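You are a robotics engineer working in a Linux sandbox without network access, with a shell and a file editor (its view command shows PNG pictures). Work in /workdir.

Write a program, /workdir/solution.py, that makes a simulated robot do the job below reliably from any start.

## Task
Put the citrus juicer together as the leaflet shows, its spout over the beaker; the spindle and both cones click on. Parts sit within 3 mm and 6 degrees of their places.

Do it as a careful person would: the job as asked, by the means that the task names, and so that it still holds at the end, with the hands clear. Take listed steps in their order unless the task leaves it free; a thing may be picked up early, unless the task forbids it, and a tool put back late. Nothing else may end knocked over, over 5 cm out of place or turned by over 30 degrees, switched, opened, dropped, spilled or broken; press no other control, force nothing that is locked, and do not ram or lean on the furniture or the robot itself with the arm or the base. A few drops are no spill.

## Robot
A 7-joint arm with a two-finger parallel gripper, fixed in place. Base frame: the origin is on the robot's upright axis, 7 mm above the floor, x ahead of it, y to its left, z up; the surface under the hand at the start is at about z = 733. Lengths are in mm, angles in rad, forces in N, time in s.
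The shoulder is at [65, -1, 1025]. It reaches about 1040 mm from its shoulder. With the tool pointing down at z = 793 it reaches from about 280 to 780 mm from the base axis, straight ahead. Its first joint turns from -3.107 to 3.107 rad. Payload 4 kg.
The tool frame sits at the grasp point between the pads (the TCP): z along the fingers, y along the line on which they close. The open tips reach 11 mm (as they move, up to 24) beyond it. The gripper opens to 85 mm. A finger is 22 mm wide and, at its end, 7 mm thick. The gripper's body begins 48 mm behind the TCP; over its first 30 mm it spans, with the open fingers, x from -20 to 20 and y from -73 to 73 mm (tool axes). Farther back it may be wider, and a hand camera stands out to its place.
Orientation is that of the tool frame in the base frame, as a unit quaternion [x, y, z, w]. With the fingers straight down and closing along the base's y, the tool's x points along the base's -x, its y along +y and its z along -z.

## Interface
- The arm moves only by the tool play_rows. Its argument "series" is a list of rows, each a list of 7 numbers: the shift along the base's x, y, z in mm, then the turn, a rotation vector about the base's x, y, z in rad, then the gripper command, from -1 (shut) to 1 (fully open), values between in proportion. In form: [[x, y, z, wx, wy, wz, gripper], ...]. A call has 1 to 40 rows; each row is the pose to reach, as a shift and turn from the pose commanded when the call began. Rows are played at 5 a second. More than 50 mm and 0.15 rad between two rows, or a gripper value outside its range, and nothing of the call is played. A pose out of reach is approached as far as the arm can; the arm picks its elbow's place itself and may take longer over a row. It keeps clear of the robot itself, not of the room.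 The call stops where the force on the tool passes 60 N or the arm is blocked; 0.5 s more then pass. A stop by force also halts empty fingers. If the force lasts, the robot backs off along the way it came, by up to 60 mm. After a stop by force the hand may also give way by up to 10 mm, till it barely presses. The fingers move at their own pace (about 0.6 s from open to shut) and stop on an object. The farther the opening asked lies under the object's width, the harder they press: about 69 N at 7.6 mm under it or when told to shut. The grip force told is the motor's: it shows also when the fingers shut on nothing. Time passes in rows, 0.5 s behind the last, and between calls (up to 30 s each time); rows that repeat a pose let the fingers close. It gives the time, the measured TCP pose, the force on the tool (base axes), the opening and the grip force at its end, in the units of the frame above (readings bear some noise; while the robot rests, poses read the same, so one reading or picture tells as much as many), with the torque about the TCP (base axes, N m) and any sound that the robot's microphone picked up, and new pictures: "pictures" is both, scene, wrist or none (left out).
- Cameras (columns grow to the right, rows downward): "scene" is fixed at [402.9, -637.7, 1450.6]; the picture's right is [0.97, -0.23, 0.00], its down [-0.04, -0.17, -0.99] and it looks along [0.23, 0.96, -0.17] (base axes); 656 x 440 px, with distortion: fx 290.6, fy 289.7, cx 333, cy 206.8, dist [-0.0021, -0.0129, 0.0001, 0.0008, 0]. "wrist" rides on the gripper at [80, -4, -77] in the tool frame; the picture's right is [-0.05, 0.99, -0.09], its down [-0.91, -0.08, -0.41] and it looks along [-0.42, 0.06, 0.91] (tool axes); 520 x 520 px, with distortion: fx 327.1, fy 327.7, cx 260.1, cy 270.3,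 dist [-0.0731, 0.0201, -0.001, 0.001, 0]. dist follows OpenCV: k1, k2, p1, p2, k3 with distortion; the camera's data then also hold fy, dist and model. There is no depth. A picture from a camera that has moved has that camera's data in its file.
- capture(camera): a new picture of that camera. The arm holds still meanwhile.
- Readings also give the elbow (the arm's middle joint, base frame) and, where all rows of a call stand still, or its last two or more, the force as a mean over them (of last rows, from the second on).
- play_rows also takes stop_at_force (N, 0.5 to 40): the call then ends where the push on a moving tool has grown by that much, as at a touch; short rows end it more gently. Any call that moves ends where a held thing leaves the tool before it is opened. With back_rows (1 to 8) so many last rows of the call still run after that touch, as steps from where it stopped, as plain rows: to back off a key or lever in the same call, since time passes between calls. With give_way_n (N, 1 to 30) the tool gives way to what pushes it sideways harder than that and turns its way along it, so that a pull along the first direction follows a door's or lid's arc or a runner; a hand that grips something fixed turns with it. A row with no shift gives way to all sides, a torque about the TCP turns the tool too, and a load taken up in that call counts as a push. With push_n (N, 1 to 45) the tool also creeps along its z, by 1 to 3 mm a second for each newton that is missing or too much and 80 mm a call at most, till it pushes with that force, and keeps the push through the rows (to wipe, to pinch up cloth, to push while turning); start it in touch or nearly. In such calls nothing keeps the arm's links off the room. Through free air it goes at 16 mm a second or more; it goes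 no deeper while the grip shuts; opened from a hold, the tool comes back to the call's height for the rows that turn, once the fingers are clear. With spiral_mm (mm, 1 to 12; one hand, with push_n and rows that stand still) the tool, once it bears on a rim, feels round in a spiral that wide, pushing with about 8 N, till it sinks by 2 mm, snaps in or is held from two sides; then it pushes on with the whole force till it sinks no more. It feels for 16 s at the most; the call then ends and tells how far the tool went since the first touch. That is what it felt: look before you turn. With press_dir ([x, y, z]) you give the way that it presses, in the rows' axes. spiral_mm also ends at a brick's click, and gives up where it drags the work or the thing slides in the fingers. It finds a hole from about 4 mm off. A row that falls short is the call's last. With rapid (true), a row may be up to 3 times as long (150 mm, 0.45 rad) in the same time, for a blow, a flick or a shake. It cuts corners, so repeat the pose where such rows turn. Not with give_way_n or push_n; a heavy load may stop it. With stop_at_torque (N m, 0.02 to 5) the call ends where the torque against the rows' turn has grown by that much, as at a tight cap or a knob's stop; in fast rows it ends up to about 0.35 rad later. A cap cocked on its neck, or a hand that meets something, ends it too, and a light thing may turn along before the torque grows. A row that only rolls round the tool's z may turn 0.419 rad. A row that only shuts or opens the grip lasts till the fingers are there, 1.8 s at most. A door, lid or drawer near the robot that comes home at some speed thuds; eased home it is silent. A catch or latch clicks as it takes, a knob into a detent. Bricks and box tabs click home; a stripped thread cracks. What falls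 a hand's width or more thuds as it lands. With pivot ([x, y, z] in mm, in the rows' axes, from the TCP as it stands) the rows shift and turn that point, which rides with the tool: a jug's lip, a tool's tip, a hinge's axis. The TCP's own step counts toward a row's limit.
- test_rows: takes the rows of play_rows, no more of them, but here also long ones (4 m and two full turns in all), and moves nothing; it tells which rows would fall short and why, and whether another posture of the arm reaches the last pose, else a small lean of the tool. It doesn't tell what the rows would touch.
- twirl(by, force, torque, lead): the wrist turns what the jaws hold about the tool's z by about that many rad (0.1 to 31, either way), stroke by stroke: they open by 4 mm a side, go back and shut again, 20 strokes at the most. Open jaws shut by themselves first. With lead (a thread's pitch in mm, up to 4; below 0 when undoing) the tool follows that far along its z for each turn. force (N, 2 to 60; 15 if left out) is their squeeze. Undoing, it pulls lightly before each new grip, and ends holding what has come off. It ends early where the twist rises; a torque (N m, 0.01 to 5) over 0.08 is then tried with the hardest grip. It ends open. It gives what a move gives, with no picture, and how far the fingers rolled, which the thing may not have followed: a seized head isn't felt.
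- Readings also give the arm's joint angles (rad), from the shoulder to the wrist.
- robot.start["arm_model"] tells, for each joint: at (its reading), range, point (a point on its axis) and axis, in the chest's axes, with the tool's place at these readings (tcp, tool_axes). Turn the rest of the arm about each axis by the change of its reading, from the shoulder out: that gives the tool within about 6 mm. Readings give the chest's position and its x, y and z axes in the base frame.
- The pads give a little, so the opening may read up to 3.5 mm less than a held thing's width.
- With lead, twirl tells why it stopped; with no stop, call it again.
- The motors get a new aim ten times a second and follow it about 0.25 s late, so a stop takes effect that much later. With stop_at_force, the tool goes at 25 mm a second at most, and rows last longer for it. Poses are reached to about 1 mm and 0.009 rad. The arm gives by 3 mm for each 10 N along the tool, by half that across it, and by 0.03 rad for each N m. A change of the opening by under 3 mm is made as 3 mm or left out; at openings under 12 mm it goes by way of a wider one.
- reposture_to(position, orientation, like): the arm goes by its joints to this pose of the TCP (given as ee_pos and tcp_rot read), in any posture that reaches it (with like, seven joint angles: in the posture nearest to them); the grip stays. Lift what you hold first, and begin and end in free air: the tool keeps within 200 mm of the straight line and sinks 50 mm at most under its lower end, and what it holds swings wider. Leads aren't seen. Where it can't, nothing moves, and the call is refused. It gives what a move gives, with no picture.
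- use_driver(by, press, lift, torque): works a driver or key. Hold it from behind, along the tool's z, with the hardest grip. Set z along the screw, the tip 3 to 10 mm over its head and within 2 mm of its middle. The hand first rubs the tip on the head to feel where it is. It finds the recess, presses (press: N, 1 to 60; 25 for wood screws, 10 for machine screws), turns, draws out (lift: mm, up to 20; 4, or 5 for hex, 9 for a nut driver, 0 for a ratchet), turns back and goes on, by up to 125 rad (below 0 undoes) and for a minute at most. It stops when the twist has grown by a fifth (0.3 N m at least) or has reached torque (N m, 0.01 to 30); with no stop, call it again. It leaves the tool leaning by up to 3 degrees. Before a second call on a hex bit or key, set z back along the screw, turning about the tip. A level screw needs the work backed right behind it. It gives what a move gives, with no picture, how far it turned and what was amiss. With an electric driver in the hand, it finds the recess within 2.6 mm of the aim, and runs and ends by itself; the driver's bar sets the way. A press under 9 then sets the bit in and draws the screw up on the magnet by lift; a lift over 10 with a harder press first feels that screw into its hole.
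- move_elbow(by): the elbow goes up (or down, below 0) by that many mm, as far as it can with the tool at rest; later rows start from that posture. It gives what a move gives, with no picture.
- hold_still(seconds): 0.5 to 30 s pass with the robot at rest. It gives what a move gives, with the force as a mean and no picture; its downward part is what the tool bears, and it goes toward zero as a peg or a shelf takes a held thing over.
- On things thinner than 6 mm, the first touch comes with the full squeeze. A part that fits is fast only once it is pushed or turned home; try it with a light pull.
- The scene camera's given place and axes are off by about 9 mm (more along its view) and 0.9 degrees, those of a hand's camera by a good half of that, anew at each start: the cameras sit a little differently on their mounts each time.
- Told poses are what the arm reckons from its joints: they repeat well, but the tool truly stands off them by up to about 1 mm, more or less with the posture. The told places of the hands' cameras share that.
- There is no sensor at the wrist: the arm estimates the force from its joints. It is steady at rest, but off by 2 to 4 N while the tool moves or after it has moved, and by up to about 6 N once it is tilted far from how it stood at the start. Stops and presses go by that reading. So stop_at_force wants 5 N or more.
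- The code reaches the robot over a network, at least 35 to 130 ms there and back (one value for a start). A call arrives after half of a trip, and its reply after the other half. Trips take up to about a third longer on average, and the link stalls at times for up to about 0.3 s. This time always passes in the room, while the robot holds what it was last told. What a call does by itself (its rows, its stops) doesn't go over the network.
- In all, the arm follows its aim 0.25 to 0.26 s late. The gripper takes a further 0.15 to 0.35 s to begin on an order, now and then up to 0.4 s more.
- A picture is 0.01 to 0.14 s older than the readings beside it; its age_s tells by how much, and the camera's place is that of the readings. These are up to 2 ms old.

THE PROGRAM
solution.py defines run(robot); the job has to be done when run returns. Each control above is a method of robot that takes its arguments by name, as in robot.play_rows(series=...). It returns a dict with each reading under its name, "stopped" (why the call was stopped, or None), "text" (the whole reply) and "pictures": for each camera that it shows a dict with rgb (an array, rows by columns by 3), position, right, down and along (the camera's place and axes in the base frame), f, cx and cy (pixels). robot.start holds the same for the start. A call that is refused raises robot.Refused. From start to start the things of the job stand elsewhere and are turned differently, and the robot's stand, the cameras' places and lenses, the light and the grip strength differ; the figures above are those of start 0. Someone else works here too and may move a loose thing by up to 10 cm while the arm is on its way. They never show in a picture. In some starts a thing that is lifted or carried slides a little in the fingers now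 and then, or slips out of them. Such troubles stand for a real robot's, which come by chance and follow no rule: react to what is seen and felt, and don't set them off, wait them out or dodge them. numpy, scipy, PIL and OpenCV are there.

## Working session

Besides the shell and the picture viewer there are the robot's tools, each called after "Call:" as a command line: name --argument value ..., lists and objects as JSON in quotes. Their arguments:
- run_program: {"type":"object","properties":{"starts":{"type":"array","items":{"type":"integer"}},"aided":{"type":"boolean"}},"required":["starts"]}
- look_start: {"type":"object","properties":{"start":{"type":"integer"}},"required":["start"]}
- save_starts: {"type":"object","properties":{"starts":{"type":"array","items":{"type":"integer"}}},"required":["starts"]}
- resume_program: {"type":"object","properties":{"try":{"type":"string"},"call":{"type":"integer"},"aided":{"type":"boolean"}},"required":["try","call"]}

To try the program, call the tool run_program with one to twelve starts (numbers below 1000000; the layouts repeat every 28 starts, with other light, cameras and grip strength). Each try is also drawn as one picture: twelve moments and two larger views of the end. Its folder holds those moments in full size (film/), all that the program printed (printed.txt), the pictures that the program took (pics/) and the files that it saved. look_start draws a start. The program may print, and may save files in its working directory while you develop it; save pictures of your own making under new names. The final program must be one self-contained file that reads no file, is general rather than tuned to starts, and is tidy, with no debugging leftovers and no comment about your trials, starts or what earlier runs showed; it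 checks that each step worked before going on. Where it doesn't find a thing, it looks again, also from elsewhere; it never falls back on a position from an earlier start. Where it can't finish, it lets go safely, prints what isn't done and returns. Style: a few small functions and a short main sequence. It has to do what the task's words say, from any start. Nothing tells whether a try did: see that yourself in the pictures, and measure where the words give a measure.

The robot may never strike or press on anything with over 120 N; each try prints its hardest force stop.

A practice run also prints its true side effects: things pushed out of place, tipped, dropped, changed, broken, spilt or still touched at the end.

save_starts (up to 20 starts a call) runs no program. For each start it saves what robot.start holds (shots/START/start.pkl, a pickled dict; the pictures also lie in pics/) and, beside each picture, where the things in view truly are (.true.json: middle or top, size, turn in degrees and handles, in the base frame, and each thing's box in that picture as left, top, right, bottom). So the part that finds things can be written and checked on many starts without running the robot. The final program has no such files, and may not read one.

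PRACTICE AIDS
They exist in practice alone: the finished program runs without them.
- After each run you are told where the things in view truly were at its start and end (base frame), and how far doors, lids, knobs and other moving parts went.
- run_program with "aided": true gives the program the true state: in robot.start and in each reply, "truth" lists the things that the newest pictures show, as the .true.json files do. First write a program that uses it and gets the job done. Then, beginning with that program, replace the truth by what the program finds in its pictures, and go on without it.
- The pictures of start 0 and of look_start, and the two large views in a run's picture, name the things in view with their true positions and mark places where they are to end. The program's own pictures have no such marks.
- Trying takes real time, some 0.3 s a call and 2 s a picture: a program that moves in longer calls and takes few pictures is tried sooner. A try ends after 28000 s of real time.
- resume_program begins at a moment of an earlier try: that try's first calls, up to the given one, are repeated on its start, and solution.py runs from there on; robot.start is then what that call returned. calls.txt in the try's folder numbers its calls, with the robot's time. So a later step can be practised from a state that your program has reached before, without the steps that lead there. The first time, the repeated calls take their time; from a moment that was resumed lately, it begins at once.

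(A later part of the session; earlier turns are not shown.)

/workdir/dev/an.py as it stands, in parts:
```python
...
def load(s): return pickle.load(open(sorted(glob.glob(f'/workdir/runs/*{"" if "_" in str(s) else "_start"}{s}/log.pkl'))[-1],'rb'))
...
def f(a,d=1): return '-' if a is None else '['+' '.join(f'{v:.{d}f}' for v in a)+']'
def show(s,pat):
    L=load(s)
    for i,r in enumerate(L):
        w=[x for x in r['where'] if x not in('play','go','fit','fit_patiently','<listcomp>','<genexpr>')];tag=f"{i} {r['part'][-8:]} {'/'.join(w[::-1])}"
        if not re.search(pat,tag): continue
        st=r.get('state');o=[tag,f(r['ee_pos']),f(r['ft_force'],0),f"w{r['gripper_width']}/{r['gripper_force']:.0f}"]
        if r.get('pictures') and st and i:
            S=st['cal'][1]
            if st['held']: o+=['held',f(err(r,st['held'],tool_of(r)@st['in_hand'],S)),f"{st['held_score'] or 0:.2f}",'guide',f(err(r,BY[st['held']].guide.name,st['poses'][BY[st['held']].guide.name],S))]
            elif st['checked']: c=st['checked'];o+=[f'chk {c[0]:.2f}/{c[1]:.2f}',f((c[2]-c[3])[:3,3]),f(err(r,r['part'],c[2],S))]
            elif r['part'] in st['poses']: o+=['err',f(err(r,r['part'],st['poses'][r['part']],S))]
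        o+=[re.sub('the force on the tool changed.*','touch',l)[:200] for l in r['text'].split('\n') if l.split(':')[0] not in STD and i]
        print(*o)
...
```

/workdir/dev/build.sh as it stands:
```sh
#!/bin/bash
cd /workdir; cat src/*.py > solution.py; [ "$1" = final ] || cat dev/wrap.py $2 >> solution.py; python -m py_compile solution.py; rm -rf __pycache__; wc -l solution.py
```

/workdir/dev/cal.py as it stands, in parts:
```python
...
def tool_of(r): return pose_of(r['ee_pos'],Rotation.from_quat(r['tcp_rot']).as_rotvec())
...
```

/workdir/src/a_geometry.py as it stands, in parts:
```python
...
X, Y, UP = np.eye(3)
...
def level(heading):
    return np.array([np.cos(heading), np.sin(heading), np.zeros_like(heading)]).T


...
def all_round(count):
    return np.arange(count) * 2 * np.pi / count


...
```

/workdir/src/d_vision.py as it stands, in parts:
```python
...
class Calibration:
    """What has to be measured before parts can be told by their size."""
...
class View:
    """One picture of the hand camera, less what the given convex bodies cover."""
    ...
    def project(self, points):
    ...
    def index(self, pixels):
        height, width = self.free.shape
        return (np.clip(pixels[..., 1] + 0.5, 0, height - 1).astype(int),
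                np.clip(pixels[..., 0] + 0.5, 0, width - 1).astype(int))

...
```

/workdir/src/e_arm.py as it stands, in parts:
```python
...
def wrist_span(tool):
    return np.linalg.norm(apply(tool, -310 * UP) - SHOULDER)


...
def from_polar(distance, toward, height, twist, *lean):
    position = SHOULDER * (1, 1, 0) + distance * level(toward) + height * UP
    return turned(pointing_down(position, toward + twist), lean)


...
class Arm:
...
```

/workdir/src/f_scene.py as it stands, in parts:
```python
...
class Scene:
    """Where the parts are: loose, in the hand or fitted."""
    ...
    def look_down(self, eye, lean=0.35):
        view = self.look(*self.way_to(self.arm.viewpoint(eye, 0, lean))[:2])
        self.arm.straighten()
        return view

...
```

View /workdir/dev/m.png

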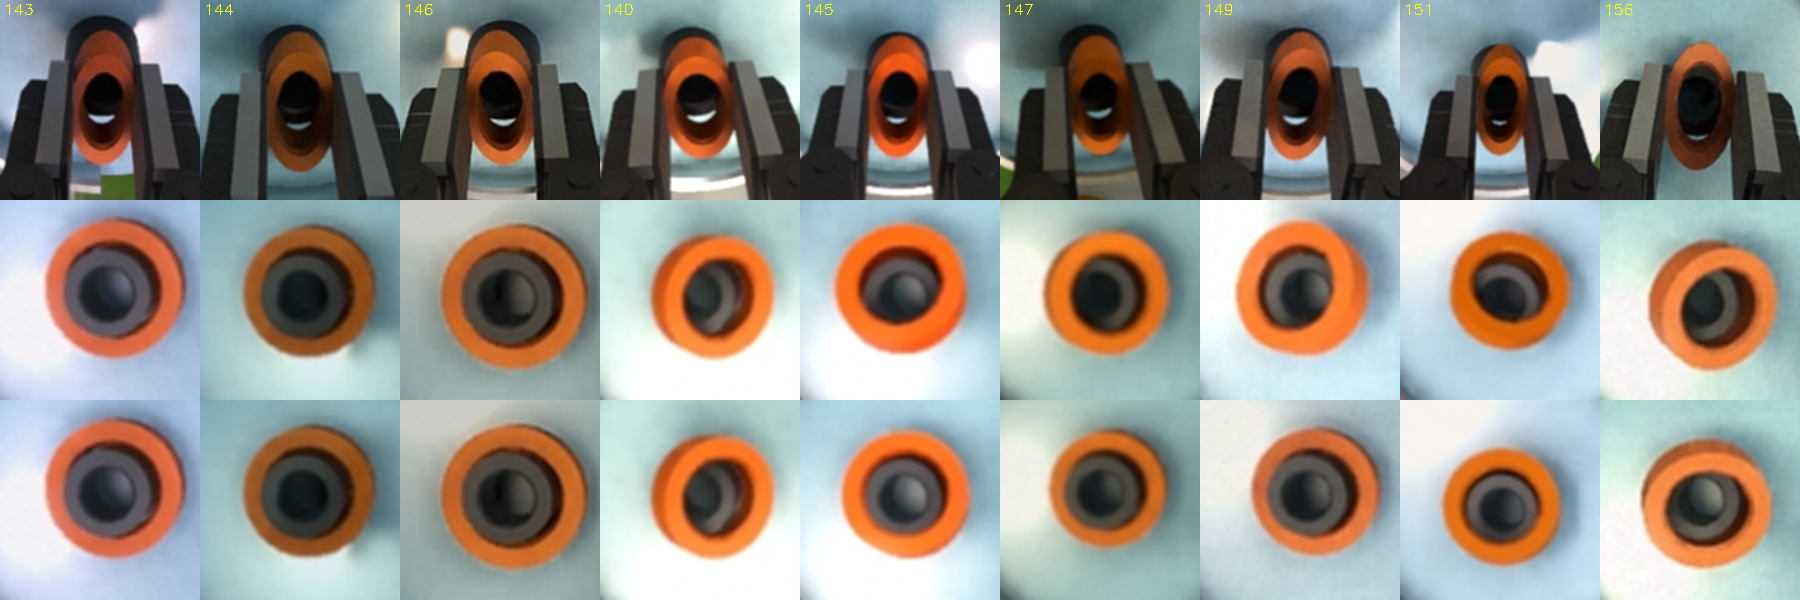

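```bash
cd /workdir/dev && python - <<'EOF'
from an import *
L=load(142)
for i,r in list(enumerate(L))[9:]: print(i,r['where'][2:4],f(r['ee_pos'],0),f(tool_of(r)[:3,2],2),r['joint angles'],round(wrist_span(tool_of(r))),[l[:250] for l in r['text'].split('\n') if 'reach' in l])
print(L[0]['arm_model'])
for s in (140,143,144,145,146,147,149,150,151,155,156):
    L=load(s);Q=np.array([r['joint angles'] for r in L]);print(s,f(Q.min(0)),f(Q.max(0)))
EOF
```

```text
9 ['look', 'look_down'] [254 -417 1096] [0.21 -0.48 -0.85] [-0.129, -0.059, 0.969, 1.88, 0.103, 0.747, -0.087] 448 []
10 ['sweep', 'survey'] [254 -417 1096] [0.21 -0.48 -0.85] [-0.127, -0.059, 0.969, 1.88, 0.103, 0.747, -0.087] 448 []
11 ['look', 'look_down'] [50 -458 1096] [-0.02 -0.52 -0.85] [-0.377, -0.098, 1.138, 1.883, 0.178, 0.756, -0.154] 448 []
12 ['sweep', 'survey'] [50 -458 1097] [-0.01 -0.52 -0.85] [0.515, -0.915, 0.993, 1.883, 1.248, 1.555, -1.098] 448 []
13 ['look', 'survey'] [590 191 982] [-0.07 -0.13 -0.99] [3.065, -1.065, 1.733, 0.983, 1.08, 1.871, 1.478] 653 []
14 ['look', 'survey'] [590 190 982] [-0.08 -0.13 -0.99] [3.063, -1.065, 1.733, 0.984, 1.08, 1.869, 1.478] 653 ['out of reach, approached as far as the arm can: row 1 (row 1: joint 1 at its end (1 is at the shoulder); short by 32.0 mm and 0.122 rad)']
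15 ['let_go', 'free_hand'] [590 190 982] [-0.08 -0.13 -0.99] [3.063, -1.063, 1.733, 0.984, 1.08, 1.869, 1.478] 653 []
16 ['let_go', 'free_hand'] [591 187 994] [-0.08 -0.12 -0.99] [3.058, -1.051, 1.724, 0.963, 1.073, 1.885, 1.489] 657 ['out of reach, approached as far as the arm can: row 1 (row 1: joint 1 at its end (1 is at the shoulder); short by 12.0 mm and 0.017 rad)']
17 ['let_go', 'free_hand'] [591 188 994] [-0.07 -0.12 -0.99] [3.06, -1.051, 1.724, 0.963, 1.075, 1.883, 1.489] 657 []
18 ['let_go', 'free_hand'] [592 186 1005] [-0.07 -0.11 -0.99] [3.06, -1.026, 1.742, 0.946, 1.054, 1.888, 1.499] 660 []
{'at': [0.9444, 0.26581, 0.00122, 1.43431, -0.00035, 1.44147, 2.19754], 'range': [[-3.05433, 3.05433], [-2.19911, 2.19911], [-3.05433, 3.05433], [0.03491, 2.53073], [-3.05433, 3.05433], [-2.04204, 2.04204], [-3.05433, 3.05433]], 'point': [[60.0, 0.0, -128.4], [64.4, -3.2, 0.0], [101.9, 37.9, 203.0], [129.2, 86.4, 406.0], [245.4, 257.5, 379.1], [306.9, 342.6, 365.4], [306.8, 342.7, 197.9]], 'axis': [[0.0, 0.0, 1.0], [-0.8101, 0.5862, 0.0], [-0.154, -0.2129, -0.9649], [-0.8095, 0.5872, -0.0003], [-0.5823, -0.8027, 0.1291], [-0.8094, 0.5872, -0.0001], [0.0, 0.0002, 1.0]], 'slides': [False, False, False, False, False, False, False], 'tcp': [306.8, 342.6, 55.9], 'tool_axes': [[-1.0, 0.0008, 0.0], [0.0008, 1.0, -0.0002], [0.0, -0.0002, -1.0]]}
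140 [-0.3 -1.0 -0.9 0.4 -0.5 -0.4 -2.5] [1.8 1.2 1.2 2.4 1.3 1.8 2.5]
143 [-0.8 -0.3 -0.7 0.5 -0.4 -0.1 -2.4] [1.4 1.2 0.8 2.4 0.3 1.9 2.5]
144 [-1.2 -1.2 -0.8 0.5 -1.3 0.4 -2.7] [2.6 1.3 2.2 2.4 1.2 1.9 2.9]
145 [-0.5 -0.2 -0.4 0.4 -1.5 -0.1 -2.4] [1.2 1.3 1.1 2.4 0.2 2.1 2.4]
146 [-0.3 -1.0 -0.7 0.7 -0.5 -0.0 -2.4] [1.8 1.2 1.2 2.4 1.3 1.9 2.3]
147 [-0.8 -0.2 -0.7 0.4 -0.3 0.0 -2.5] [1.2 1.2 0.8 2.4 0.3 1.8 2.5]
149 [-0.4 -1.0 -1.2 0.4 -0.7 -0.0 -2.5] [1.7 1.1 1.3 2.4 1.3 1.7 2.4]
150 [-1.2 -0.4 -1.7 0.4 -0.4 -0.1 -2.4] [0.6 1.0 0.6 2.4 0.8 2.0 2.4]
151 [-1.0 -0.1 -1.1 0.4 -0.1 0.0 -2.6] [1.0 1.2 0.6 2.3 0.7 1.7 2.6]
155 [-0.8 -0.5 -0.8 0.5 -0.3 -0.0 -2.5] [1.7 1.0 0.8 2.4 0.5 1.9 2.4]
156 [-1.9 -0.4 -1.2 0.4 -0.7 -0.1 -2.6] [0.4 1.0 0.8 2.4 0.6 2.0 2.2]
```

```bash
cd /workdir/dev && python an.py 150 '^(1[89]|2[0-9]|3[0-3]) ' | cut -c1-230; python an.py 151 '^(2[0-9]) ' | cut -c1-230
```

```text
# 150
18  survey/look [596.7 -251.6 1027.1] [1 -1 0] w85.3/0
19 rip dish locate/find_on_table/look_round/look_down/look [533.5 -72.7 957.5] [0 0 0] w85.3/0 err [0.2 1.1 0.2 0.0 0.0 0.0]
20 rip dish locate/find_on_table/look_round/look_down/look [412.2 -97.7 957.6] [-0 -0 1] w85.3/0 err [0.3 1.1 0.2 0.0 0.0 0.0]
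21 rip dish locate/find_on_table/look_round/look_down/look [502.0 -184.1 956.3] [-1 -2 0] w85.3/0 err [0.5 1.0 0.2 0.0 0.0 0.0]
22 rip dish pick_up/look [525.0 -126.9 783.0] [-1 -3 -2] w75.2/0 err [0.3 0.5 0.2 0.0 0.0 0.0]
23 rip dish pick_up [525.0 -126.7 782.1] [-0 -2 -3] w75.2/0
24 rip dish pick_up/feel_down [524.0 -126.7 758.1] [1 -2 -0] w75.2/0
25 rip dish pick_up/set_fingers [524.0 -126.7 758.6] [1 -2 -0] w59.6/73
26 rip dish line_up/look [380.7 -249.8 899.6] [-2 -0 0] w59.6/73 held [0.4 0.2 0.8 0.5 0.0 0.0] 0.51 guide [0.3 0.8 0.6 0.0 0.0 0.6]
27 rip dish line_up [435.3 -268.8 899.2] [-1 -1 -2] w59.6/73
28 rip dish line_up/feel_down [434.9 -269.1 777.3] [-0 -0 1] w0.0/11 stopped in row 31: the held thing left the tool; the commanded pose is now the measured one
29 rip dish free_hand/look [526.3 -125.3 899.6] [-1 -2 0] w0.0/57 err [-122.4 -111.1 -6.8 0.0 0.0 0.0]
30 rip dish free_hand/let_go/set_fingers [526.3 -125.3 899.6] [-1 -2 0] w16.0/0
31 rip dish free_hand/let_go [526.8 -125.6 912.1] [0 -1 1] w16.0/0
32 rip dish locate_juicer/look_round/look_down/look [543.6 -202.5 1012.7] [1 1 -2] w16.0/0 err [27.8 -163.0 -6.8 0.0 0.0 0.0]
33 rip dish locate_juicer/look_round/look_down/look [443.2 -203.4 1012.2] [0 -0 1] w16.0/0 err [11.9 -164.9 -6.8 0.0 0.0 0.0]
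# 151
20 rip dish locate/find_on_table/look_round/look_down/look [321.7 449.9 965.1] [-1 -2 0] w85.1/0 err [0.2 -0.9 0.6 0.0 0.0 0.0]
21 rip dish locate/find_on_table/look_round/look_down/look [302.7 328.6 964.8] [-2 -2 -0] w85.1/0 err [0.1 -0.9 0.6 0.0 0.0 0.0]
22 rip dish locate/find_on_table/look_round/look_down/straighten [302.8 328.7 964.7] [-2 -1 -0] w85.1/0
23 rip dish locate/find_on_table/look_round/look_down/look [414.2 381.7 965.0] [-2 -1 -0] w85.1/0 err [0.0 -0.9 0.6 0.0 0.0 0.0]
24 rip dish pick_up/look [369.3 423.4 789.4] [-1 -2 1] w73.9/0 err [0.2 -0.9 0.6 0.0 0.0 0.0]
25 rip dish pick_up [369.2 423.3 789.4] [-1 -2 1] w73.9/0
26 rip dish pick_up/feel_down [368.7 422.6 764.6] [-1 -1 0] w73.9/0
27 rip dish pick_up/set_fingers [368.7 422.6 764.9] [-1 -1 -0] w59.5/87
28 rip dish line_up/look [463.5 365.8 905.5] [0 -2 0] w0.0/56 held [1.3 55.3 141.2 0.2 0.0 0.0] 0.00 guide [-0.5 -0.3 0.6 0.0 0.0 -0.4] heard: thud stopped in row 13: the held thing left the tool; the commanded pose is now the mea
29 rip dish free_hand/look [368.5 422.2 905.5] [-1 -3 1] w0.0/71 err [-10.4 -53.6 0.6 0.0 0.0 0.0]
```

```bash
cd /workdir/dev && python an.py 144 '^(1[0-4][0-9]) .*bowl' | cut -c1-200 | head -32; python an.py 149 '^(9[0-9]|1[0-2][0-9]) .*spindle' | cut -c1-220 | head -30
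```

```text
# 144
106 ice bowl locate/find_on_table/look_round/look_down/look [604.3 36.7 991.0] [0 0 -1] w85.1/0 err [0.5 -1.3 0.1 0.0 0.0 2.2]
107 ice bowl locate/find_on_table/look_round/look_down/look [494.0 -16.8 989.3] [-0 1 -1] w85.1/0 err [0.4 -1.4 0.1 0.0 0.0 2.2]
108 ice bowl locate/find_on_table/look_round/look_down/look [600.5 -78.0 990.5] [-1 0 -2] w85.1/0 err [0.3 -0.1 0.1 0.0 0.0 -0.4]
109 ice bowl pick_up/look [617.3 -18.8 842.4] [-0 1 0] w43.9/0 err [-0.2 0.3 0.1 0.0 0.0 -0.4]
110 ice bowl pick_up [616.4 -19.1 841.5] [0 0 -1] w43.9/0
111 ice bowl pick_up/feel_down [616.6 -19.1 788.4] [1 0 -0] w43.9/0
112 ice bowl pick_up/set_fingers [616.6 -19.1 788.6] [1 0 -0] w29.5/53
113 ice bowl line_up/look [371.6 -173.0 994.4] [1 1 -2] w29.5/53 held [-0.6 0.7 0.7 0.5 0.0 -0.2] 0.31 guide [-3.0 4.0 -0.6 0.0 0.0 -0.1]
114 ice bowl line_up [437.3 -210.9 993.2] [-0 0 -2] w29.5/53
115 ice bowl line_up/feel_down [437.5 -211.3 900.2] [1 -0 -1] w29.5/53
116 ice bowl lower_into_seat [437.1 -210.2 903.5] [1 -1 -2] w29.5/53
117 ice bowl lower_into_seat/feel_down [437.6 -210.3 894.9] [1 -0 -0] w29.5/52 stopped in row 10: touch
118 ice bowl lower_into_seat/feel_down [437.6 -210.2 894.9] [1 0 -1] w29.5/52 stopped in row 6: touch
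119 ice bowl lower_into_seat/look [437.6 -210.2 895.0] [1 0 -1] w29.5/53 held [-0.2 0.5 0.5 0.4 0.0 0.3] 0.29 guide [-3.0 4.0 -0.6 0.0 0.0 -0.1]
120 ice bowl lower_into_seat [435.9 -210.6 897.8] [0 1 -2] w29.5/52
121 ice bowl lower_into_seat/feel_down [436.1 -210.7 895.2] [-0 1 -1] w29.5/53 stopped in row 5: touch
122 ice bowl lower_into_seat/feel_down [436.1 -210.6 895.2] [0 1 -1] w29.5/53 stopped in row 5: touch
123 ice bowl lower_into_seat/look [436.0 -210.8 895.6] [0 1 0] w29.5/53 held [-0.7 -0.1 1.1 0.2 0.0 -0.3] 0.27 guide [-3.1 3.9 -0.6 0.0 0.0 -0.1]
124 ice bowl lower_into_seat [436.8 -210.4 898.1] [1 0 -3] w29.5/52
125 ice bowl lower_into_seat/feel_down [437.0 -210.6 895.0] [0 -0 0] w29.5/53 stopped in row 6: touch
126 ice bowl lower_into_seat/feel_down [436.8 -210.3 895.0] [-1 0 0] w29.5/53 stopped in row 5: touch
127 ice bowl lower_into_seat/look [437.1 -210.2 895.0] [-0 0 0] w29.5/53 held [-0.0 -0.1 0.6 0.4 0.0 -0.6] 0.28 guide [-2.9 4.1 -0.6 0.0 0.0 -0.1]
128 ice bowl lower_into_seat [437.1 -211.8 897.7] [0 0 -2] w29.5/53
129 ice bowl lower_into_seat/feel_down [437.0 -211.4 895.2] [0 0 -1] w29.5/53 stopped in row 5: touch
130 ice bowl lower_into_seat/feel_down [437.0 -211.4 895.2] [0 1 0] w29.5/53 stopped in row 5: touch
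131 ice bowl lower_into_seat/look [436.9 -211.5 895.5] [1 0 -0] w29.5/53 held [0.1 -0.2 1.0 0.2 0.0 -0.4] 0.28 guide [-2.9 4.0 -0.6 0.0 0.0 -0.1]
132 ice bowl lower_into_seat [437.8 -211.9 897.9] [0 1 -2] w29.5/53
133 ice bowl lower_into_seat/feel_down [437.4 -211.3 894.9] [-0 0 -0] w29.5/53 stopped in row 5: touch
134 ice bowl lower_into_seat/feel_down [437.4 -211.3 894.7] [-0 1 -1] w29.5/53 stopped in row 6: touch
135 ice bowl lower_into_seat/look [437.3 -211.4 894.8] [-0 1 -1] w29.5/53 held [-0.2 -0.4 0.4 0.5 0.0 0.0] 0.26 guide [-3.1 3.9 -0.6 0.0 0.0 -0.1]
136 ice bowl lower_into_seat [437.3 -211.8 897.7] [1 -0 -1] w29.5/53
# 149
96  spindle locate/find_on_table/look_round/look_down/look [555.7 286.7 978.7] [2 0 1] w85.1/0 err [1.0 -0.1 -0.9 0.0 0.0 0.0]
97  spindle locate/find_on_table/look_round/look_down/look [480.8 187.6 977.3] [1 -0 0] w85.1/0 err [1.0 -0.2 -0.9 0.0 0.0 0.0]
98  spindle locate/find_on_table/look_round/look_down/straighten [480.9 187.7 977.3] [1 -0 0] w85.1/0
99  spindle locate/find_on_table/look_round/look_down/look [602.9 180.0 977.5] [1 0 -0] w85.1/0 err [0.9 0.1 -0.9 0.0 0.0 0.0]
100  spindle pick_up/look [583.5 241.9 873.6] [2 -0 1] w25.5/0 err [1.8 -0.2 -0.9 0.0 0.0 0.0]
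101  spindle pick_up [584.6 242.1 872.6] [1 0 0] w25.5/0
102  spindle pick_up/feel_down [584.0 241.9 828.7] [1 0 1] w25.5/0
103  spindle pick_up/set_fingers [583.9 242.2 830.0] [1 0 1] w11.5/31
104  spindle line_up/look [379.9 546.6 964.9] [2 -1 -1] w11.5/31 held [1.2 0.1 0.3 0.7 0.0 0.0] 0.48 guide [-5.2 1.0 -0.1 0.0 0.0 -0.5]
105  spindle line_up [401.2 579.0 964.1] [-1 -1 -0] w11.5/31
106  spindle line_up/feel_down [401.3 579.3 946.7] [0 -1 1] w11.5/31
107  spindle lower_into_seat [401.4 578.6 949.5] [1 -1 -1] w11.5/31
108  spindle lower_into_seat/feel_down [401.2 578.6 940.8] [0 -0 1] w11.5/31 stopped in row 11: touch
109  spindle lower_into_seat/feel_down [401.2 578.5 940.8] [1 -1 2] w11.5/31 stopped in row 8: touch
110  spindle lower_into_seat/look [401.3 578.6 940.8] [1 -1 2] w11.5/31 held [1.3 -0.2 0.2 0.5 1.0 0.0] 0.40 guide [-5.2 1.0 -0.1 0.0 0.0 -0.5]
111  spindle lower_into_seat [401.9 579.5 943.3] [1 -0 -0] w11.5/31
112  spindle lower_into_seat/feel_down [401.8 579.4 940.7] [1 -2 0] w11.5/31 stopped in row 8: touch
113  spindle lower_into_seat/feel_down [401.7 579.6 940.7] [1 -0 1] w11.5/31 stopped in row 8: touch
114  spindle lower_into_seat/look [401.7 579.6 940.7] [1 -0 0] w11.5/31 held [1.0 0.4 1.2 0.4 1.0 0.0] 0.38 guide [-5.2 1.0 -0.1 0.0 0.0 -0.5]
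115  spindle lower_into_seat [400.7 577.5 943.5] [1 -0 -0] w11.5/30
116  spindle lower_into_seat/feel_down [400.2 577.2 940.8] [0 -1 2] w11.5/31 stopped in row 7: touch
117  spindle lower_into_seat/feel_down [400.1 577.2 940.8] [-0 -1 1] w11.5/31 stopped in row 8: touch
118  spindle lower_into_seat/look [400.2 577.3 940.8] [-0 -1 1] w11.5/31 held [0.9 0.4 0.4 0.3 1.0 0.0] 0.38 guide [-5.2 1.0 -0.1 0.0 0.0 -0.5]
119  spindle lower_into_seat [401.5 579.7 943.1] [0 -1 -0] w11.5/31
120  spindle lower_into_seat/feel_down [401.1 579.4 940.5] [-0 -0 2] w11.5/31 stopped in row 7: touch
121  spindle lower_into_seat/feel_down [401.0 579.3 940.5] [0 -0 2] w11.5/30 stopped in row 8: touch
122  spindle lower_into_seat/look [401.1 579.4 940.5] [0 0 2] w11.5/31 held [0.8 -0.0 0.9 0.1 1.0 0.0] 0.37 guide [-5.2 1.0 -0.1 0.0 0.0 -0.5]
123  spindle lower_into_seat [401.3 577.6 943.7] [1 -1 0] w11.5/31
124  spindle lower_into_seat/feel_down [401.1 577.5 940.7] [1 -0 2] w11.5/30 stopped in row 7: touch
```

```bash
cd /workdir/dev && python - <<'EOF'
from an import *
for s in (141,148,152,153,154):
    L=load(f'013_start{s}');print(s,' '.join(f"{r['joint angles'][1]:.1f}/{r['joint angles'][2]:.1f}" for r in L[:18]),'|',' '.join(f"{r['joint angles'][1]:.1f}/{r['joint angles'][2]:.1f}" for r in L[18:220:20]))
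EOF
```

```text
141 0.3/0.2 -0.0/-0.0 -0.0/0.2 -0.0/0.4 -0.0/0.5 -0.0/0.5 -0.0/0.7 -0.0/0.7 -0.1/0.9 -0.1/0.9 -0.1/1.1 -0.1/1.1 -0.1/1.2 -1.0/0.9 0.9/-0.1 1.1/-0.3 0.9/-0.3 1.0/0.1 | 0.3/0.1 0.2/0.2 0.8/0.2 0.4/0.2 -0.3/-0.4 -0.3/-0.5 0.4/-0.4 -0.0/-1.3
148 0.3/-0.0 -0.0/0.2 0.0/-0.0 0.0/-0.2 0.0/-0.4 0.0/-0.6 0.0/-0.6 0.0/-0.8 0.0/-0.8 0.0/-1.0 0.0/-1.0 0.1/-1.2 0.1/-1.2 0.8/-1.0 0.8/-1.0 0.6/-1.0 0.5/-0.5 -0.0/-0.5 | 0.5/-0.3 0.3/-0.4 0.6/-0.3 0.5/-0.5 0.4/-0.3 0.5/-0.3 -0.2/-0.4 0.5/-0.5 1.0/-0.4 0.5/-0.3 0.7/-0.2
152 0.3/-1.6 0.1/-1.2 0.1/-1.2 0.0/-1.0 0.0/-1.0 0.0/-0.7 0.0/-0.7 0.0/-0.5 0.0/-0.5 0.0/-0.2 -0.0/-0.0 -0.0/0.2 -0.0/0.5 1.0/-0.5 1.1/-0.7 0.9/-0.8 0.9/-0.3 0.3/-0.1 | 0.8/-0.0 0.6/-2.4 1.1/-0.9 0.6/-1.3 1.1/-0.9 0.7/-1.2
153 0.3/-0.6 0.0/-0.8 0.0/-0.8 0.0/-0.6 0.0/-0.6 0.0/-0.3 0.0/-0.1 -0.0/0.1 -0.0/0.3 -0.0/0.6 -0.0/0.6 -0.0/0.8 -0.0/0.8 1.0/-0.3 1.1/-0.4 0.8/-0.4 0.9/0.1 0.3/-0.1 | 0.8/0.5 -0.0/0.3 1.1/0.7 0.5/0.3 1.1/0.8
154 0.2/0.3 -0.0/0.7 -0.0/0.7 -0.0/0.5 -0.0/0.5 -0.0/0.3 -0.0/0.1 0.0/-0.2 0.0/-0.4 0.0/-0.6 0.0/-0.6 0.0/-0.8 0.0/-0.8 1.1/-0.7 0.9/-0.7 1.0/-0.2 0.3/-0.1 0.8/0.0 | 0.9/0.4 0.0/0.5 1.3/-0.0 0.6/0.7 -0.3/0.5 0.4/0.4 0.4/-0.1 0.4/-0.4
```

```bash
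cd /workdir/dev && cat > /tmp/t.py <<'EOF'

def _run(robot):
    scene=Scene(Arm(robot));arm=scene.arm
    def q(): return np.round(arm.reply['joint angles'],1)[[0,1,2,4]].tolist(),arm.reply['time_s']
    def up():
        a=q();t=arm.tool
        try: arm.reply=robot.move_elbow(by=300)
        except robot.Refused as e: print('refused',e)
        print(a,q(),np.linalg.norm((arm.tool-t)[:3,3]).round(1),[l[:90] for l in arm.reply['text'].split('\n') if 'elbow' in l and not l.startswith('elbow:')][:n.pop() if n else 0])
    n=[1,1,1];up();arm.straighten=up
    for d,lean,bs in ((660,.35,(-1.6,-.8,0,.8,1.6)),(490,.55,(0,-1.6)),(660,.35,(-1.6,0)),(300,.35,(0,1,)),(660,.35,(0,))):
        for b in bs: scene.look_down(from_polar(d,b,1210,0,0,0,0)[:3,3],lean)
EOF
./build.sh dev /tmp/t.py
```

```text
1043 solution.py
```

Call:
run_program --starts '[152]' --aided true

```text
start 152: the program ran to its end; ended at 92 s after 27 calls; force stops 0; side effects: none; picture: runs/026_start152/film.png
truly, at the start (base frame, mm): juicer base middle [425.0, 454.0, 806.0], turned -11.0 degrees; drip dish middle [426.0, 603.0, 755.0], turned 154.0 degrees; juice beaker middle [260.0, 282.0, 781.0], turned -98.0 degrees; seal ring middle [571.0, 233.0, 752.0], turned -32.0 degrees; spouted juice bowl middle [750.0, 483.0, 776.0], turned 54.0 degrees; pulp strainer middle [107.0, 373.0, 760.0], turned 54.0 degrees; pulp paddle middle [357.0, 270.0, 754.0], turned -86.0 degrees; dust cover middle [208.0, 550.0, 791.0], turned 39.0 degrees; drive spindle middle [574.0, 352.0, 793.0], turned 112.0 degrees; small lime cone middle [532.0, 573.0, 768.0], turned 106.0 degrees; large orange cone middle [693.0, 224.0, 775.0], turned 148.0 degrees
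truly, at the end (base frame, mm): juicer base middle [425.0, 454.0, 806.0], turned -11.0 degrees; drip dish middle [426.0, 603.0, 755.0], turned 154.0 degrees; juice beaker middle [260.0, 282.0, 781.0], turned -98.0 degrees; seal ring middle [571.0, 233.0, 752.0], turned -32.0 degrees; spouted juice bowl middle [750.0, 483.0, 776.0], turned 54.0 degrees; pulp strainer middle [107.0, 373.0, 760.0], turned 54.0 degrees; pulp paddle middle [357.0, 270.0, 754.0], turned -86.0 degrees; dust cover middle [208.0, 550.0, 791.0], turned 39.0 degrees; drive spindle middle [574.0, 352.0, 793.0], turned 112.0 degrees; small lime cone middle [532.0, 573.0, 768.0], turned 106.0 degrees; large orange cone middle [693.0, 224.0, 775.0], turned 148.0 degrees
truly, parts that move: pizza box right front ear turns from 90 (shut) to 0 (open) degrees: -0 at the start, -0 to -0 on the way, -0 at the end; pizza box inner wall turns from 90 (shut) to 0 (open) degrees: 0 at the start, 0 to 0 on the way, 0 at the end; pizza box wall top turns from 90 (shut) to 0 (open) degrees: -0 at the start, -0 to -0 on the way, -0 at the end; pizza box front wall turns from 90 (shut) to 0 (open) degrees: -0 at the start, -0 to -0 on the way, -0 at the end
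([-1.0, 0.3, -1.6, 0.3], 0.0) ([-0.9, 0.1, -1.3, 0.1], 1.5) 0.2 []
([-1.6, 0.5, 0.1, -0.0], 14.4) ([-1.6, 0.5, 0.1, -0.0], 15.4) 0.2 []
([-0.9, 0.5, -0.2, 0.1], 20.9) ([-0.9, 0.5, -0.2, 0.1], 21.8) 0.1 []
([-0.2, 0.5, -0.4, 0.2], 27.2) ([-0.0, 0.5, -0.1, 0.1], 28.8) 0.6 []
([0.6, 0.5, -0.3, 0.2], 34.2) ([0.6, 0.5, -0.3, 0.2], 35.2) 0.1 []
([1.3, 0.5, -0.5, 0.3], 40.6) ([1.4, 0.5, -0.4, 0.2], 41.9) 0.5 []
([0.2, -0.0, 0.2, 0.0], 50.2) ([0.2, -0.0, 0.2, 0.0], 51.1) 0.1 []
([-0.5, -0.1, 1.1, 0.1], 58.5) ([-0.5, -0.1, 1.1, 0.1], 59.5) 0.1 []
([-1.1, 0.6, 0.9, -0.5], 62.2) ([-1.4, 0.5, 0.4, -0.2], 64.0) 0.2 []
([-0.0, 0.5, -0.0, 0.0], 73.6) ([-0.0, 0.5, -0.0, 0.0], 74.6) 0.1 []
([-0.0, -0.4, -0.0, -0.0], 78.8) ([-0.0, -0.4, -0.0, -0.0], 79.8) 0.1 []
([0.4, -0.4, -0.3, -0.3], 83.6) ([0.7, -0.4, -0.2, -0.1], 85.1) 0.2 []
([0.1, 0.5, 0.2, -0.1], 91.0) ([0.1, 0.5, 0.2, -0.1], 91.9) 0.1 []
calls 28 real 42 cpu 1
```

```bash
cd /workdir/dev && cat cal.py plan.py det.py; python - <<'EOF'
from an import *
for p in sorted(glob.glob('/workdir/runs/0[012][1359]_start1*/log.pkl')):
    n=p.split('/')[-2]
    if n[:3] not in('009','011','013','025'): continue
    L=pickle.load(open(p,'rb'));B=[];M=[];V=[]
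    for r in L[:30]:
        if not r.get('pictures') or 'wrist' not in r['pictures']: continue
        t=[t for t in r['truth'] if t['name']=='juicer base']
        if not t: continue
        t=t[0];v=View(r['pictures']['wrist'],Calibration(np.eye(4)),[]);c=np.array(t['centre'])-37.5*level(np.radians(t['yaw']-90))+UP*40
        px=v.index(v.project(c+35*level(all_round(40))));im=np.log(v.image+8)
        if v.free[px].mean()<1: continue
        g=lambda a:np.median(a[...,1:]-a[...,:1],axis=0)
        B.append(g(im[px]));M.append(g(im[:300:5,::5].reshape(-1,3)));V.append(np.median(v.image[:300]))
    print(n[-3:],'base',f(np.median(B,0),2),'median',f(np.median(M,0),2),'sd',f(np.std(M,0),2),'diff',f(np.median(B,0)-np.median(M,0),2),'lum',int(min(V)),int(max(V)))
EOF
```

```text
import sys,pickle,time,glob
exec(''.join(open(f).read() for f in sorted(glob.glob('/workdir/src/*.py'))))
NAMES={'juicer base':BASE,'drip dish':DISH,'juice beaker':BEAKER,'seal ring':RING,'drive spindle':SPINDLE,'spouted juice bowl':BOWL,'pulp strainer':STRAINER,'pulp paddle':PADDLE,'small lime cone':LIME_CONE,'large orange cone':ORANGE_CONE,'dust cover':COVER}
def tool_of(r): return pose_of(r['ee_pos'],Rotation.from_quat(r['tcp_rot']).as_rotvec())
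def mk(r,C): return View(r['pictures']['wrist'],C,[apply(tool_of(r),b) for b in hand_bodies(r['gripper_width'])[:8]])
def true_pose(t,S):
    a=np.radians(t['yaw']-90*('paddle' not in t['name']));c=np.array([*t['centre'][:2],t['foot_top_z'][0]])
    return pose_of(c-level(a)*S*(37.5 if 'base' in t['name'] else 15 if 'bowl' in t['name'] else 0),UP*a)
def data(s):
    L=pickle.load(open(f'../runs/009_start{s}/log.pkl','rb'));T={}
    for r in L: T.update({t['name']:t for t in r['truth']})
    S=(T['juicer base']['size'][1]+T['pulp strainer']['size'][0]+T['spouted juice bowl']['size'][1]+T['dust cover']['size'][0]+T['juicer base']['size'][0]+T['pulp paddle']['size'][0])/(195+132+158+128+120+100)
    return L,T,S
def draw(v,shs,pose,sz=380,skip=1,pad=10):
    a=np.vstack([v.outline(sh,pose)[1] for sh in shs if sh]);b=np.clip(a,0,520);m=(b.min(0)+b.max(0))/2;k=sz/2/(np.ptp(b,axis=0).max()/2+pad)
    rgb=v.lens['rgb'].copy();rgb[v.free==0,2]=np.minimum(rgb[v.free==0,2],225)+30
    im=cv2.warpAffine(rgb,np.array([[k,0,sz/2-k*m[0]],[0,k,sz/2-k*m[1]]]),(sz,sz),flags=cv2.INTER_CUBIC);im=((im/255)**.65*255).astype(np.uint8)
    for p in (a[::skip]-m)*k+sz/2: cv2.circle(im,tuple(np.round(p).astype(int)),1,(255,0,0),-1)
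    return im
def sheet(out,n,f='m.png'):
    out=list(out)
    while len(out)%n: out.append(out[0]*0)
    cv2.imwrite('/workdir/dev/'+f,np.vstack([np.hstack(out[i:i+n]) for i in range(0,len(out),n)])[:,:,::-1])
from cal import *
TT=pickle.load(open('T.pkl','rb'))
for s in map(int,sys.argv[1:]):
    T=TT[s];S=T['juicer base']['size'][1]/195;sc=Scene(None);sc.calibration.scale=S;sc.calibration.table=T['juicer base']['foot_top_z'][0]
    sc.poses={p:true_pose(T[n],S) for n,p in NAMES.items()};t0=time.time();o=[]
    for p in LEAFLET_ORDER:
        c,g=best_grip(sc,p);a=sc.poses[p]@g;b=best_placing(sc,p,np.linalg.inv(g))[1]
        w=apply(a,-310*UP);pole=np.hypot(w[0]+75,w[1]-190)
        o.append(f'{c:3.0f} {np.arcsin(g[2,0]):4.1f}'+('P%d'%pole if pole<170 else ''))
        sc.poses[p]=sc.seat(p);sc.fitted.append(p)
    print(f'{s:2}',round(distance_out(sc.poses[BASE][:3,3])),' |'.join(o),round(time.time()-t0))
from cal import *
for s in map(int,sys.argv[1:]):
    L,T,S=data(s);t0=time.time();C=Calibration(np.eye(4));V=[mk(r,C) for r in L[1:]];tp=true_pose(T['juicer base'],S)
    tiles=[pose_of(g+UP*C.table) for g in grid(880,80) if 330<distance_out(g)<820 and abs(bearing(g))<1.8]
    f=sorted([e for v in V[:9] for e in search(BASE.shape,[v],tiles,np.vstack([grid(40,3)+UP*z for z in(-24,0,24)]))[:3]],key=lambda e:-e[0])
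    p=f[0][1].copy();p[2,3]=C.table
    print(s,[(round(a,2),round(apart(q,tp))) for a,q in f[:3]],[round(a,2) for a,q in f if apart(q,tp)>60][0],round(time.time()-t0))
    vs=[v for v in V if v.share_of(BASE.shape,p)>.8]
    B=calibrate(vs,p);print(s,len(vs),(B-tp)[:3,3].round(1),round(np.degrees(turn_between(tp,B)[2]),1),round(C.scale/S,4),C.mount[:3,3].round(1),round(time.time()-t0,1))
    pickle.dump((C.mount,C.scale,C.table,B),open(f'cal{s}.pkl','wb'))
    V=[mk(r,C) for r in L[1:]]
    tiles=[B[:3,3]+g for g in grid(560,80) if np.linalg.norm(g)<560 and 200<distance_out(B[:3,3]+g)<940]
    for n,part in NAMES.items():
        if 'base' in n: continue
        sh=SPINDLE_IN_BLOCK if part is SPINDLE else part.shape
        if part not in(SPINDLE,BOWL,PADDLE,COVER):continue
        t0=time.time();tp=true_pose(T[n],S)
        f=search(sh,V,[pose_of(t+UP*4*('spindle' in n)) for t in tiles],grid(40,2.5))
        def near(p):
            m=min(T,key=lambda m:np.linalg.norm(p[:2,3]-T[m]['centre'][:2]));return m[-8:] if np.linalg.norm(p[:2,3]-T[m]['centre'][:2])<80 else '?'
        g=[e for e in f if apart(e[1],tp)<6][:1];b=[e for e in f if apart(e[1],tp)>15];b=b[:2]+[e for e in b if near(e[1]) not in [m[-8:] for m in NAMES]][:1]
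        h=round(np.degrees(turn_between(tp,best_heading(part.pointer,V,refine([sh],V,g[0][1],(3,3,0,0,0,0))))[2]),1) if part.pointer else ''
        print(f'{n[-8:]:9}',*[f'{a:.2f} {apart(p,tp):.1f}' for a,p in g],h,'|',*[f'{a:.2f} {near(p):8}' for a,p in b],round(time.time()-t0))
100 base [0.22 0.30] median [-0.07 -0.09] sd [0.05 0.10] diff [0.28 0.39] lum 93 128
101 base [0.29 0.33] median [0.05 -0.06] sd [0.02 0.03] diff [0.24 0.39] lum 103 146
102 base [0.20 0.19] median [-0.04 -0.16] sd [0.03 0.04] diff [0.24 0.35] lum 114 148
103 base [0.19 0.24] median [-0.08 -0.13] sd [0.03 0.09] diff [0.27 0.37] lum 94 110
104 base [0.14 0.20] median [-0.09 -0.12] sd [0.00 0.01] diff [0.23 0.32] lum 122 147
105 base [0.30 0.46] median [0.03 0.05] sd [0.00 0.01] diff [0.27 0.41] lum 126 141
106 base [0.26 0.36] median [0.03 0.03] sd [0.09 0.15] diff [0.23 0.32] lum 101 144
107 base [0.27 0.29] median [0.11 0.05] sd [0.01 0.02] diff [0.16 0.25] lum 116 135
114 base [0.26 0.31] median [0.05 0.05] sd [0.00 0.01] diff [0.21 0.26] lum 124 148
120 base [0.27 0.25] median [0.08 -0.06] sd [0.03 0.05] diff [0.19 0.32] lum 115 154
125 base [0.19 0.19] median [-0.03 -0.15] sd [0.02 0.03] diff [0.22 0.34] lum 114 140
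136 base [0.25 0.21] median [0.06 -0.04] sd [0.01 0.01] diff [0.19 0.25] lum 107 147
141 base [0.27 0.35] median [0.03 0.03] sd [0.01 0.02] diff [0.25 0.32] lum 114 186
148 base [0.22 0.28] median [-0.01 -0.09] sd [0.01 0.07] diff [0.23 0.37] lum 120 158
152 base [0.13 0.19] median [-0.05 -0.14] sd [0.02 0.03] diff [0.19 0.33] lum 135 154
153 base [0.18 0.26] median [-0.02 -0.04] sd [0.01 0.02] diff [0.20 0.30] lum 137 166
154 base [0.18 0.19] median [-0.02 -0.09] sd [0.03 0.14] diff [0.19 0.28] lum 165 196
163 base [0.19 0.32] median [-0.02 -0.02] sd [0.01 0.02] diff [0.21 0.33] lum 113 156
140 base [0.14 0.11] median [-0.03 -0.12] sd [0.00 0.01] diff [0.17 0.23] lum 141 171
142 base [0.25 0.27] median [0.04 -0.06] sd [0.00 0.01] diff [0.20 0.33] lum 115 125
143 base [0.15 0.30] median [-0.03 0.00] sd [0.01 0.02] diff [0.18 0.30] lum 122 176
144 base [0.27 0.32] median [0.08 0.00] sd [0.03 0.08] diff [0.20 0.32] lum 102 140
145 base [0.19 0.26] median [-0.03 -0.06] sd [0.01 0.02] diff [0.22 0.32] lum 106 148
146 base [0.13 0.12] median [-0.04 -0.19] sd [0.00 0.01] diff [0.17 0.31] lum 100 120
147 base [0.23 0.21] median [-0.01 -0.16] sd [0.01 0.02] diff [0.23 0.37] lum 116 130
149 base [0.14 0.19] median [-0.02 -0.10] sd [0.03 0.04] diff [0.16 0.29] lum 143 188
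150 base [0.20 0.27] median [-0.04 -0.13] sd [0.02 0.03] diff [0.24 0.40] lum 87 105
151 base [0.16 0.22] median [-0.02 -0.07] sd [0.01 0.02] diff [0.18 0.29] lum 134 168
155 base [0.18 0.27] median [-0.08 -0.10] sd [0.01 0.01] diff [0.25 0.37] lum 135 162
156 base [0.22 0.21] median [0.02 -0.11] sd [0.00 0.01] diff [0.20 0.32] lum 105 119
```

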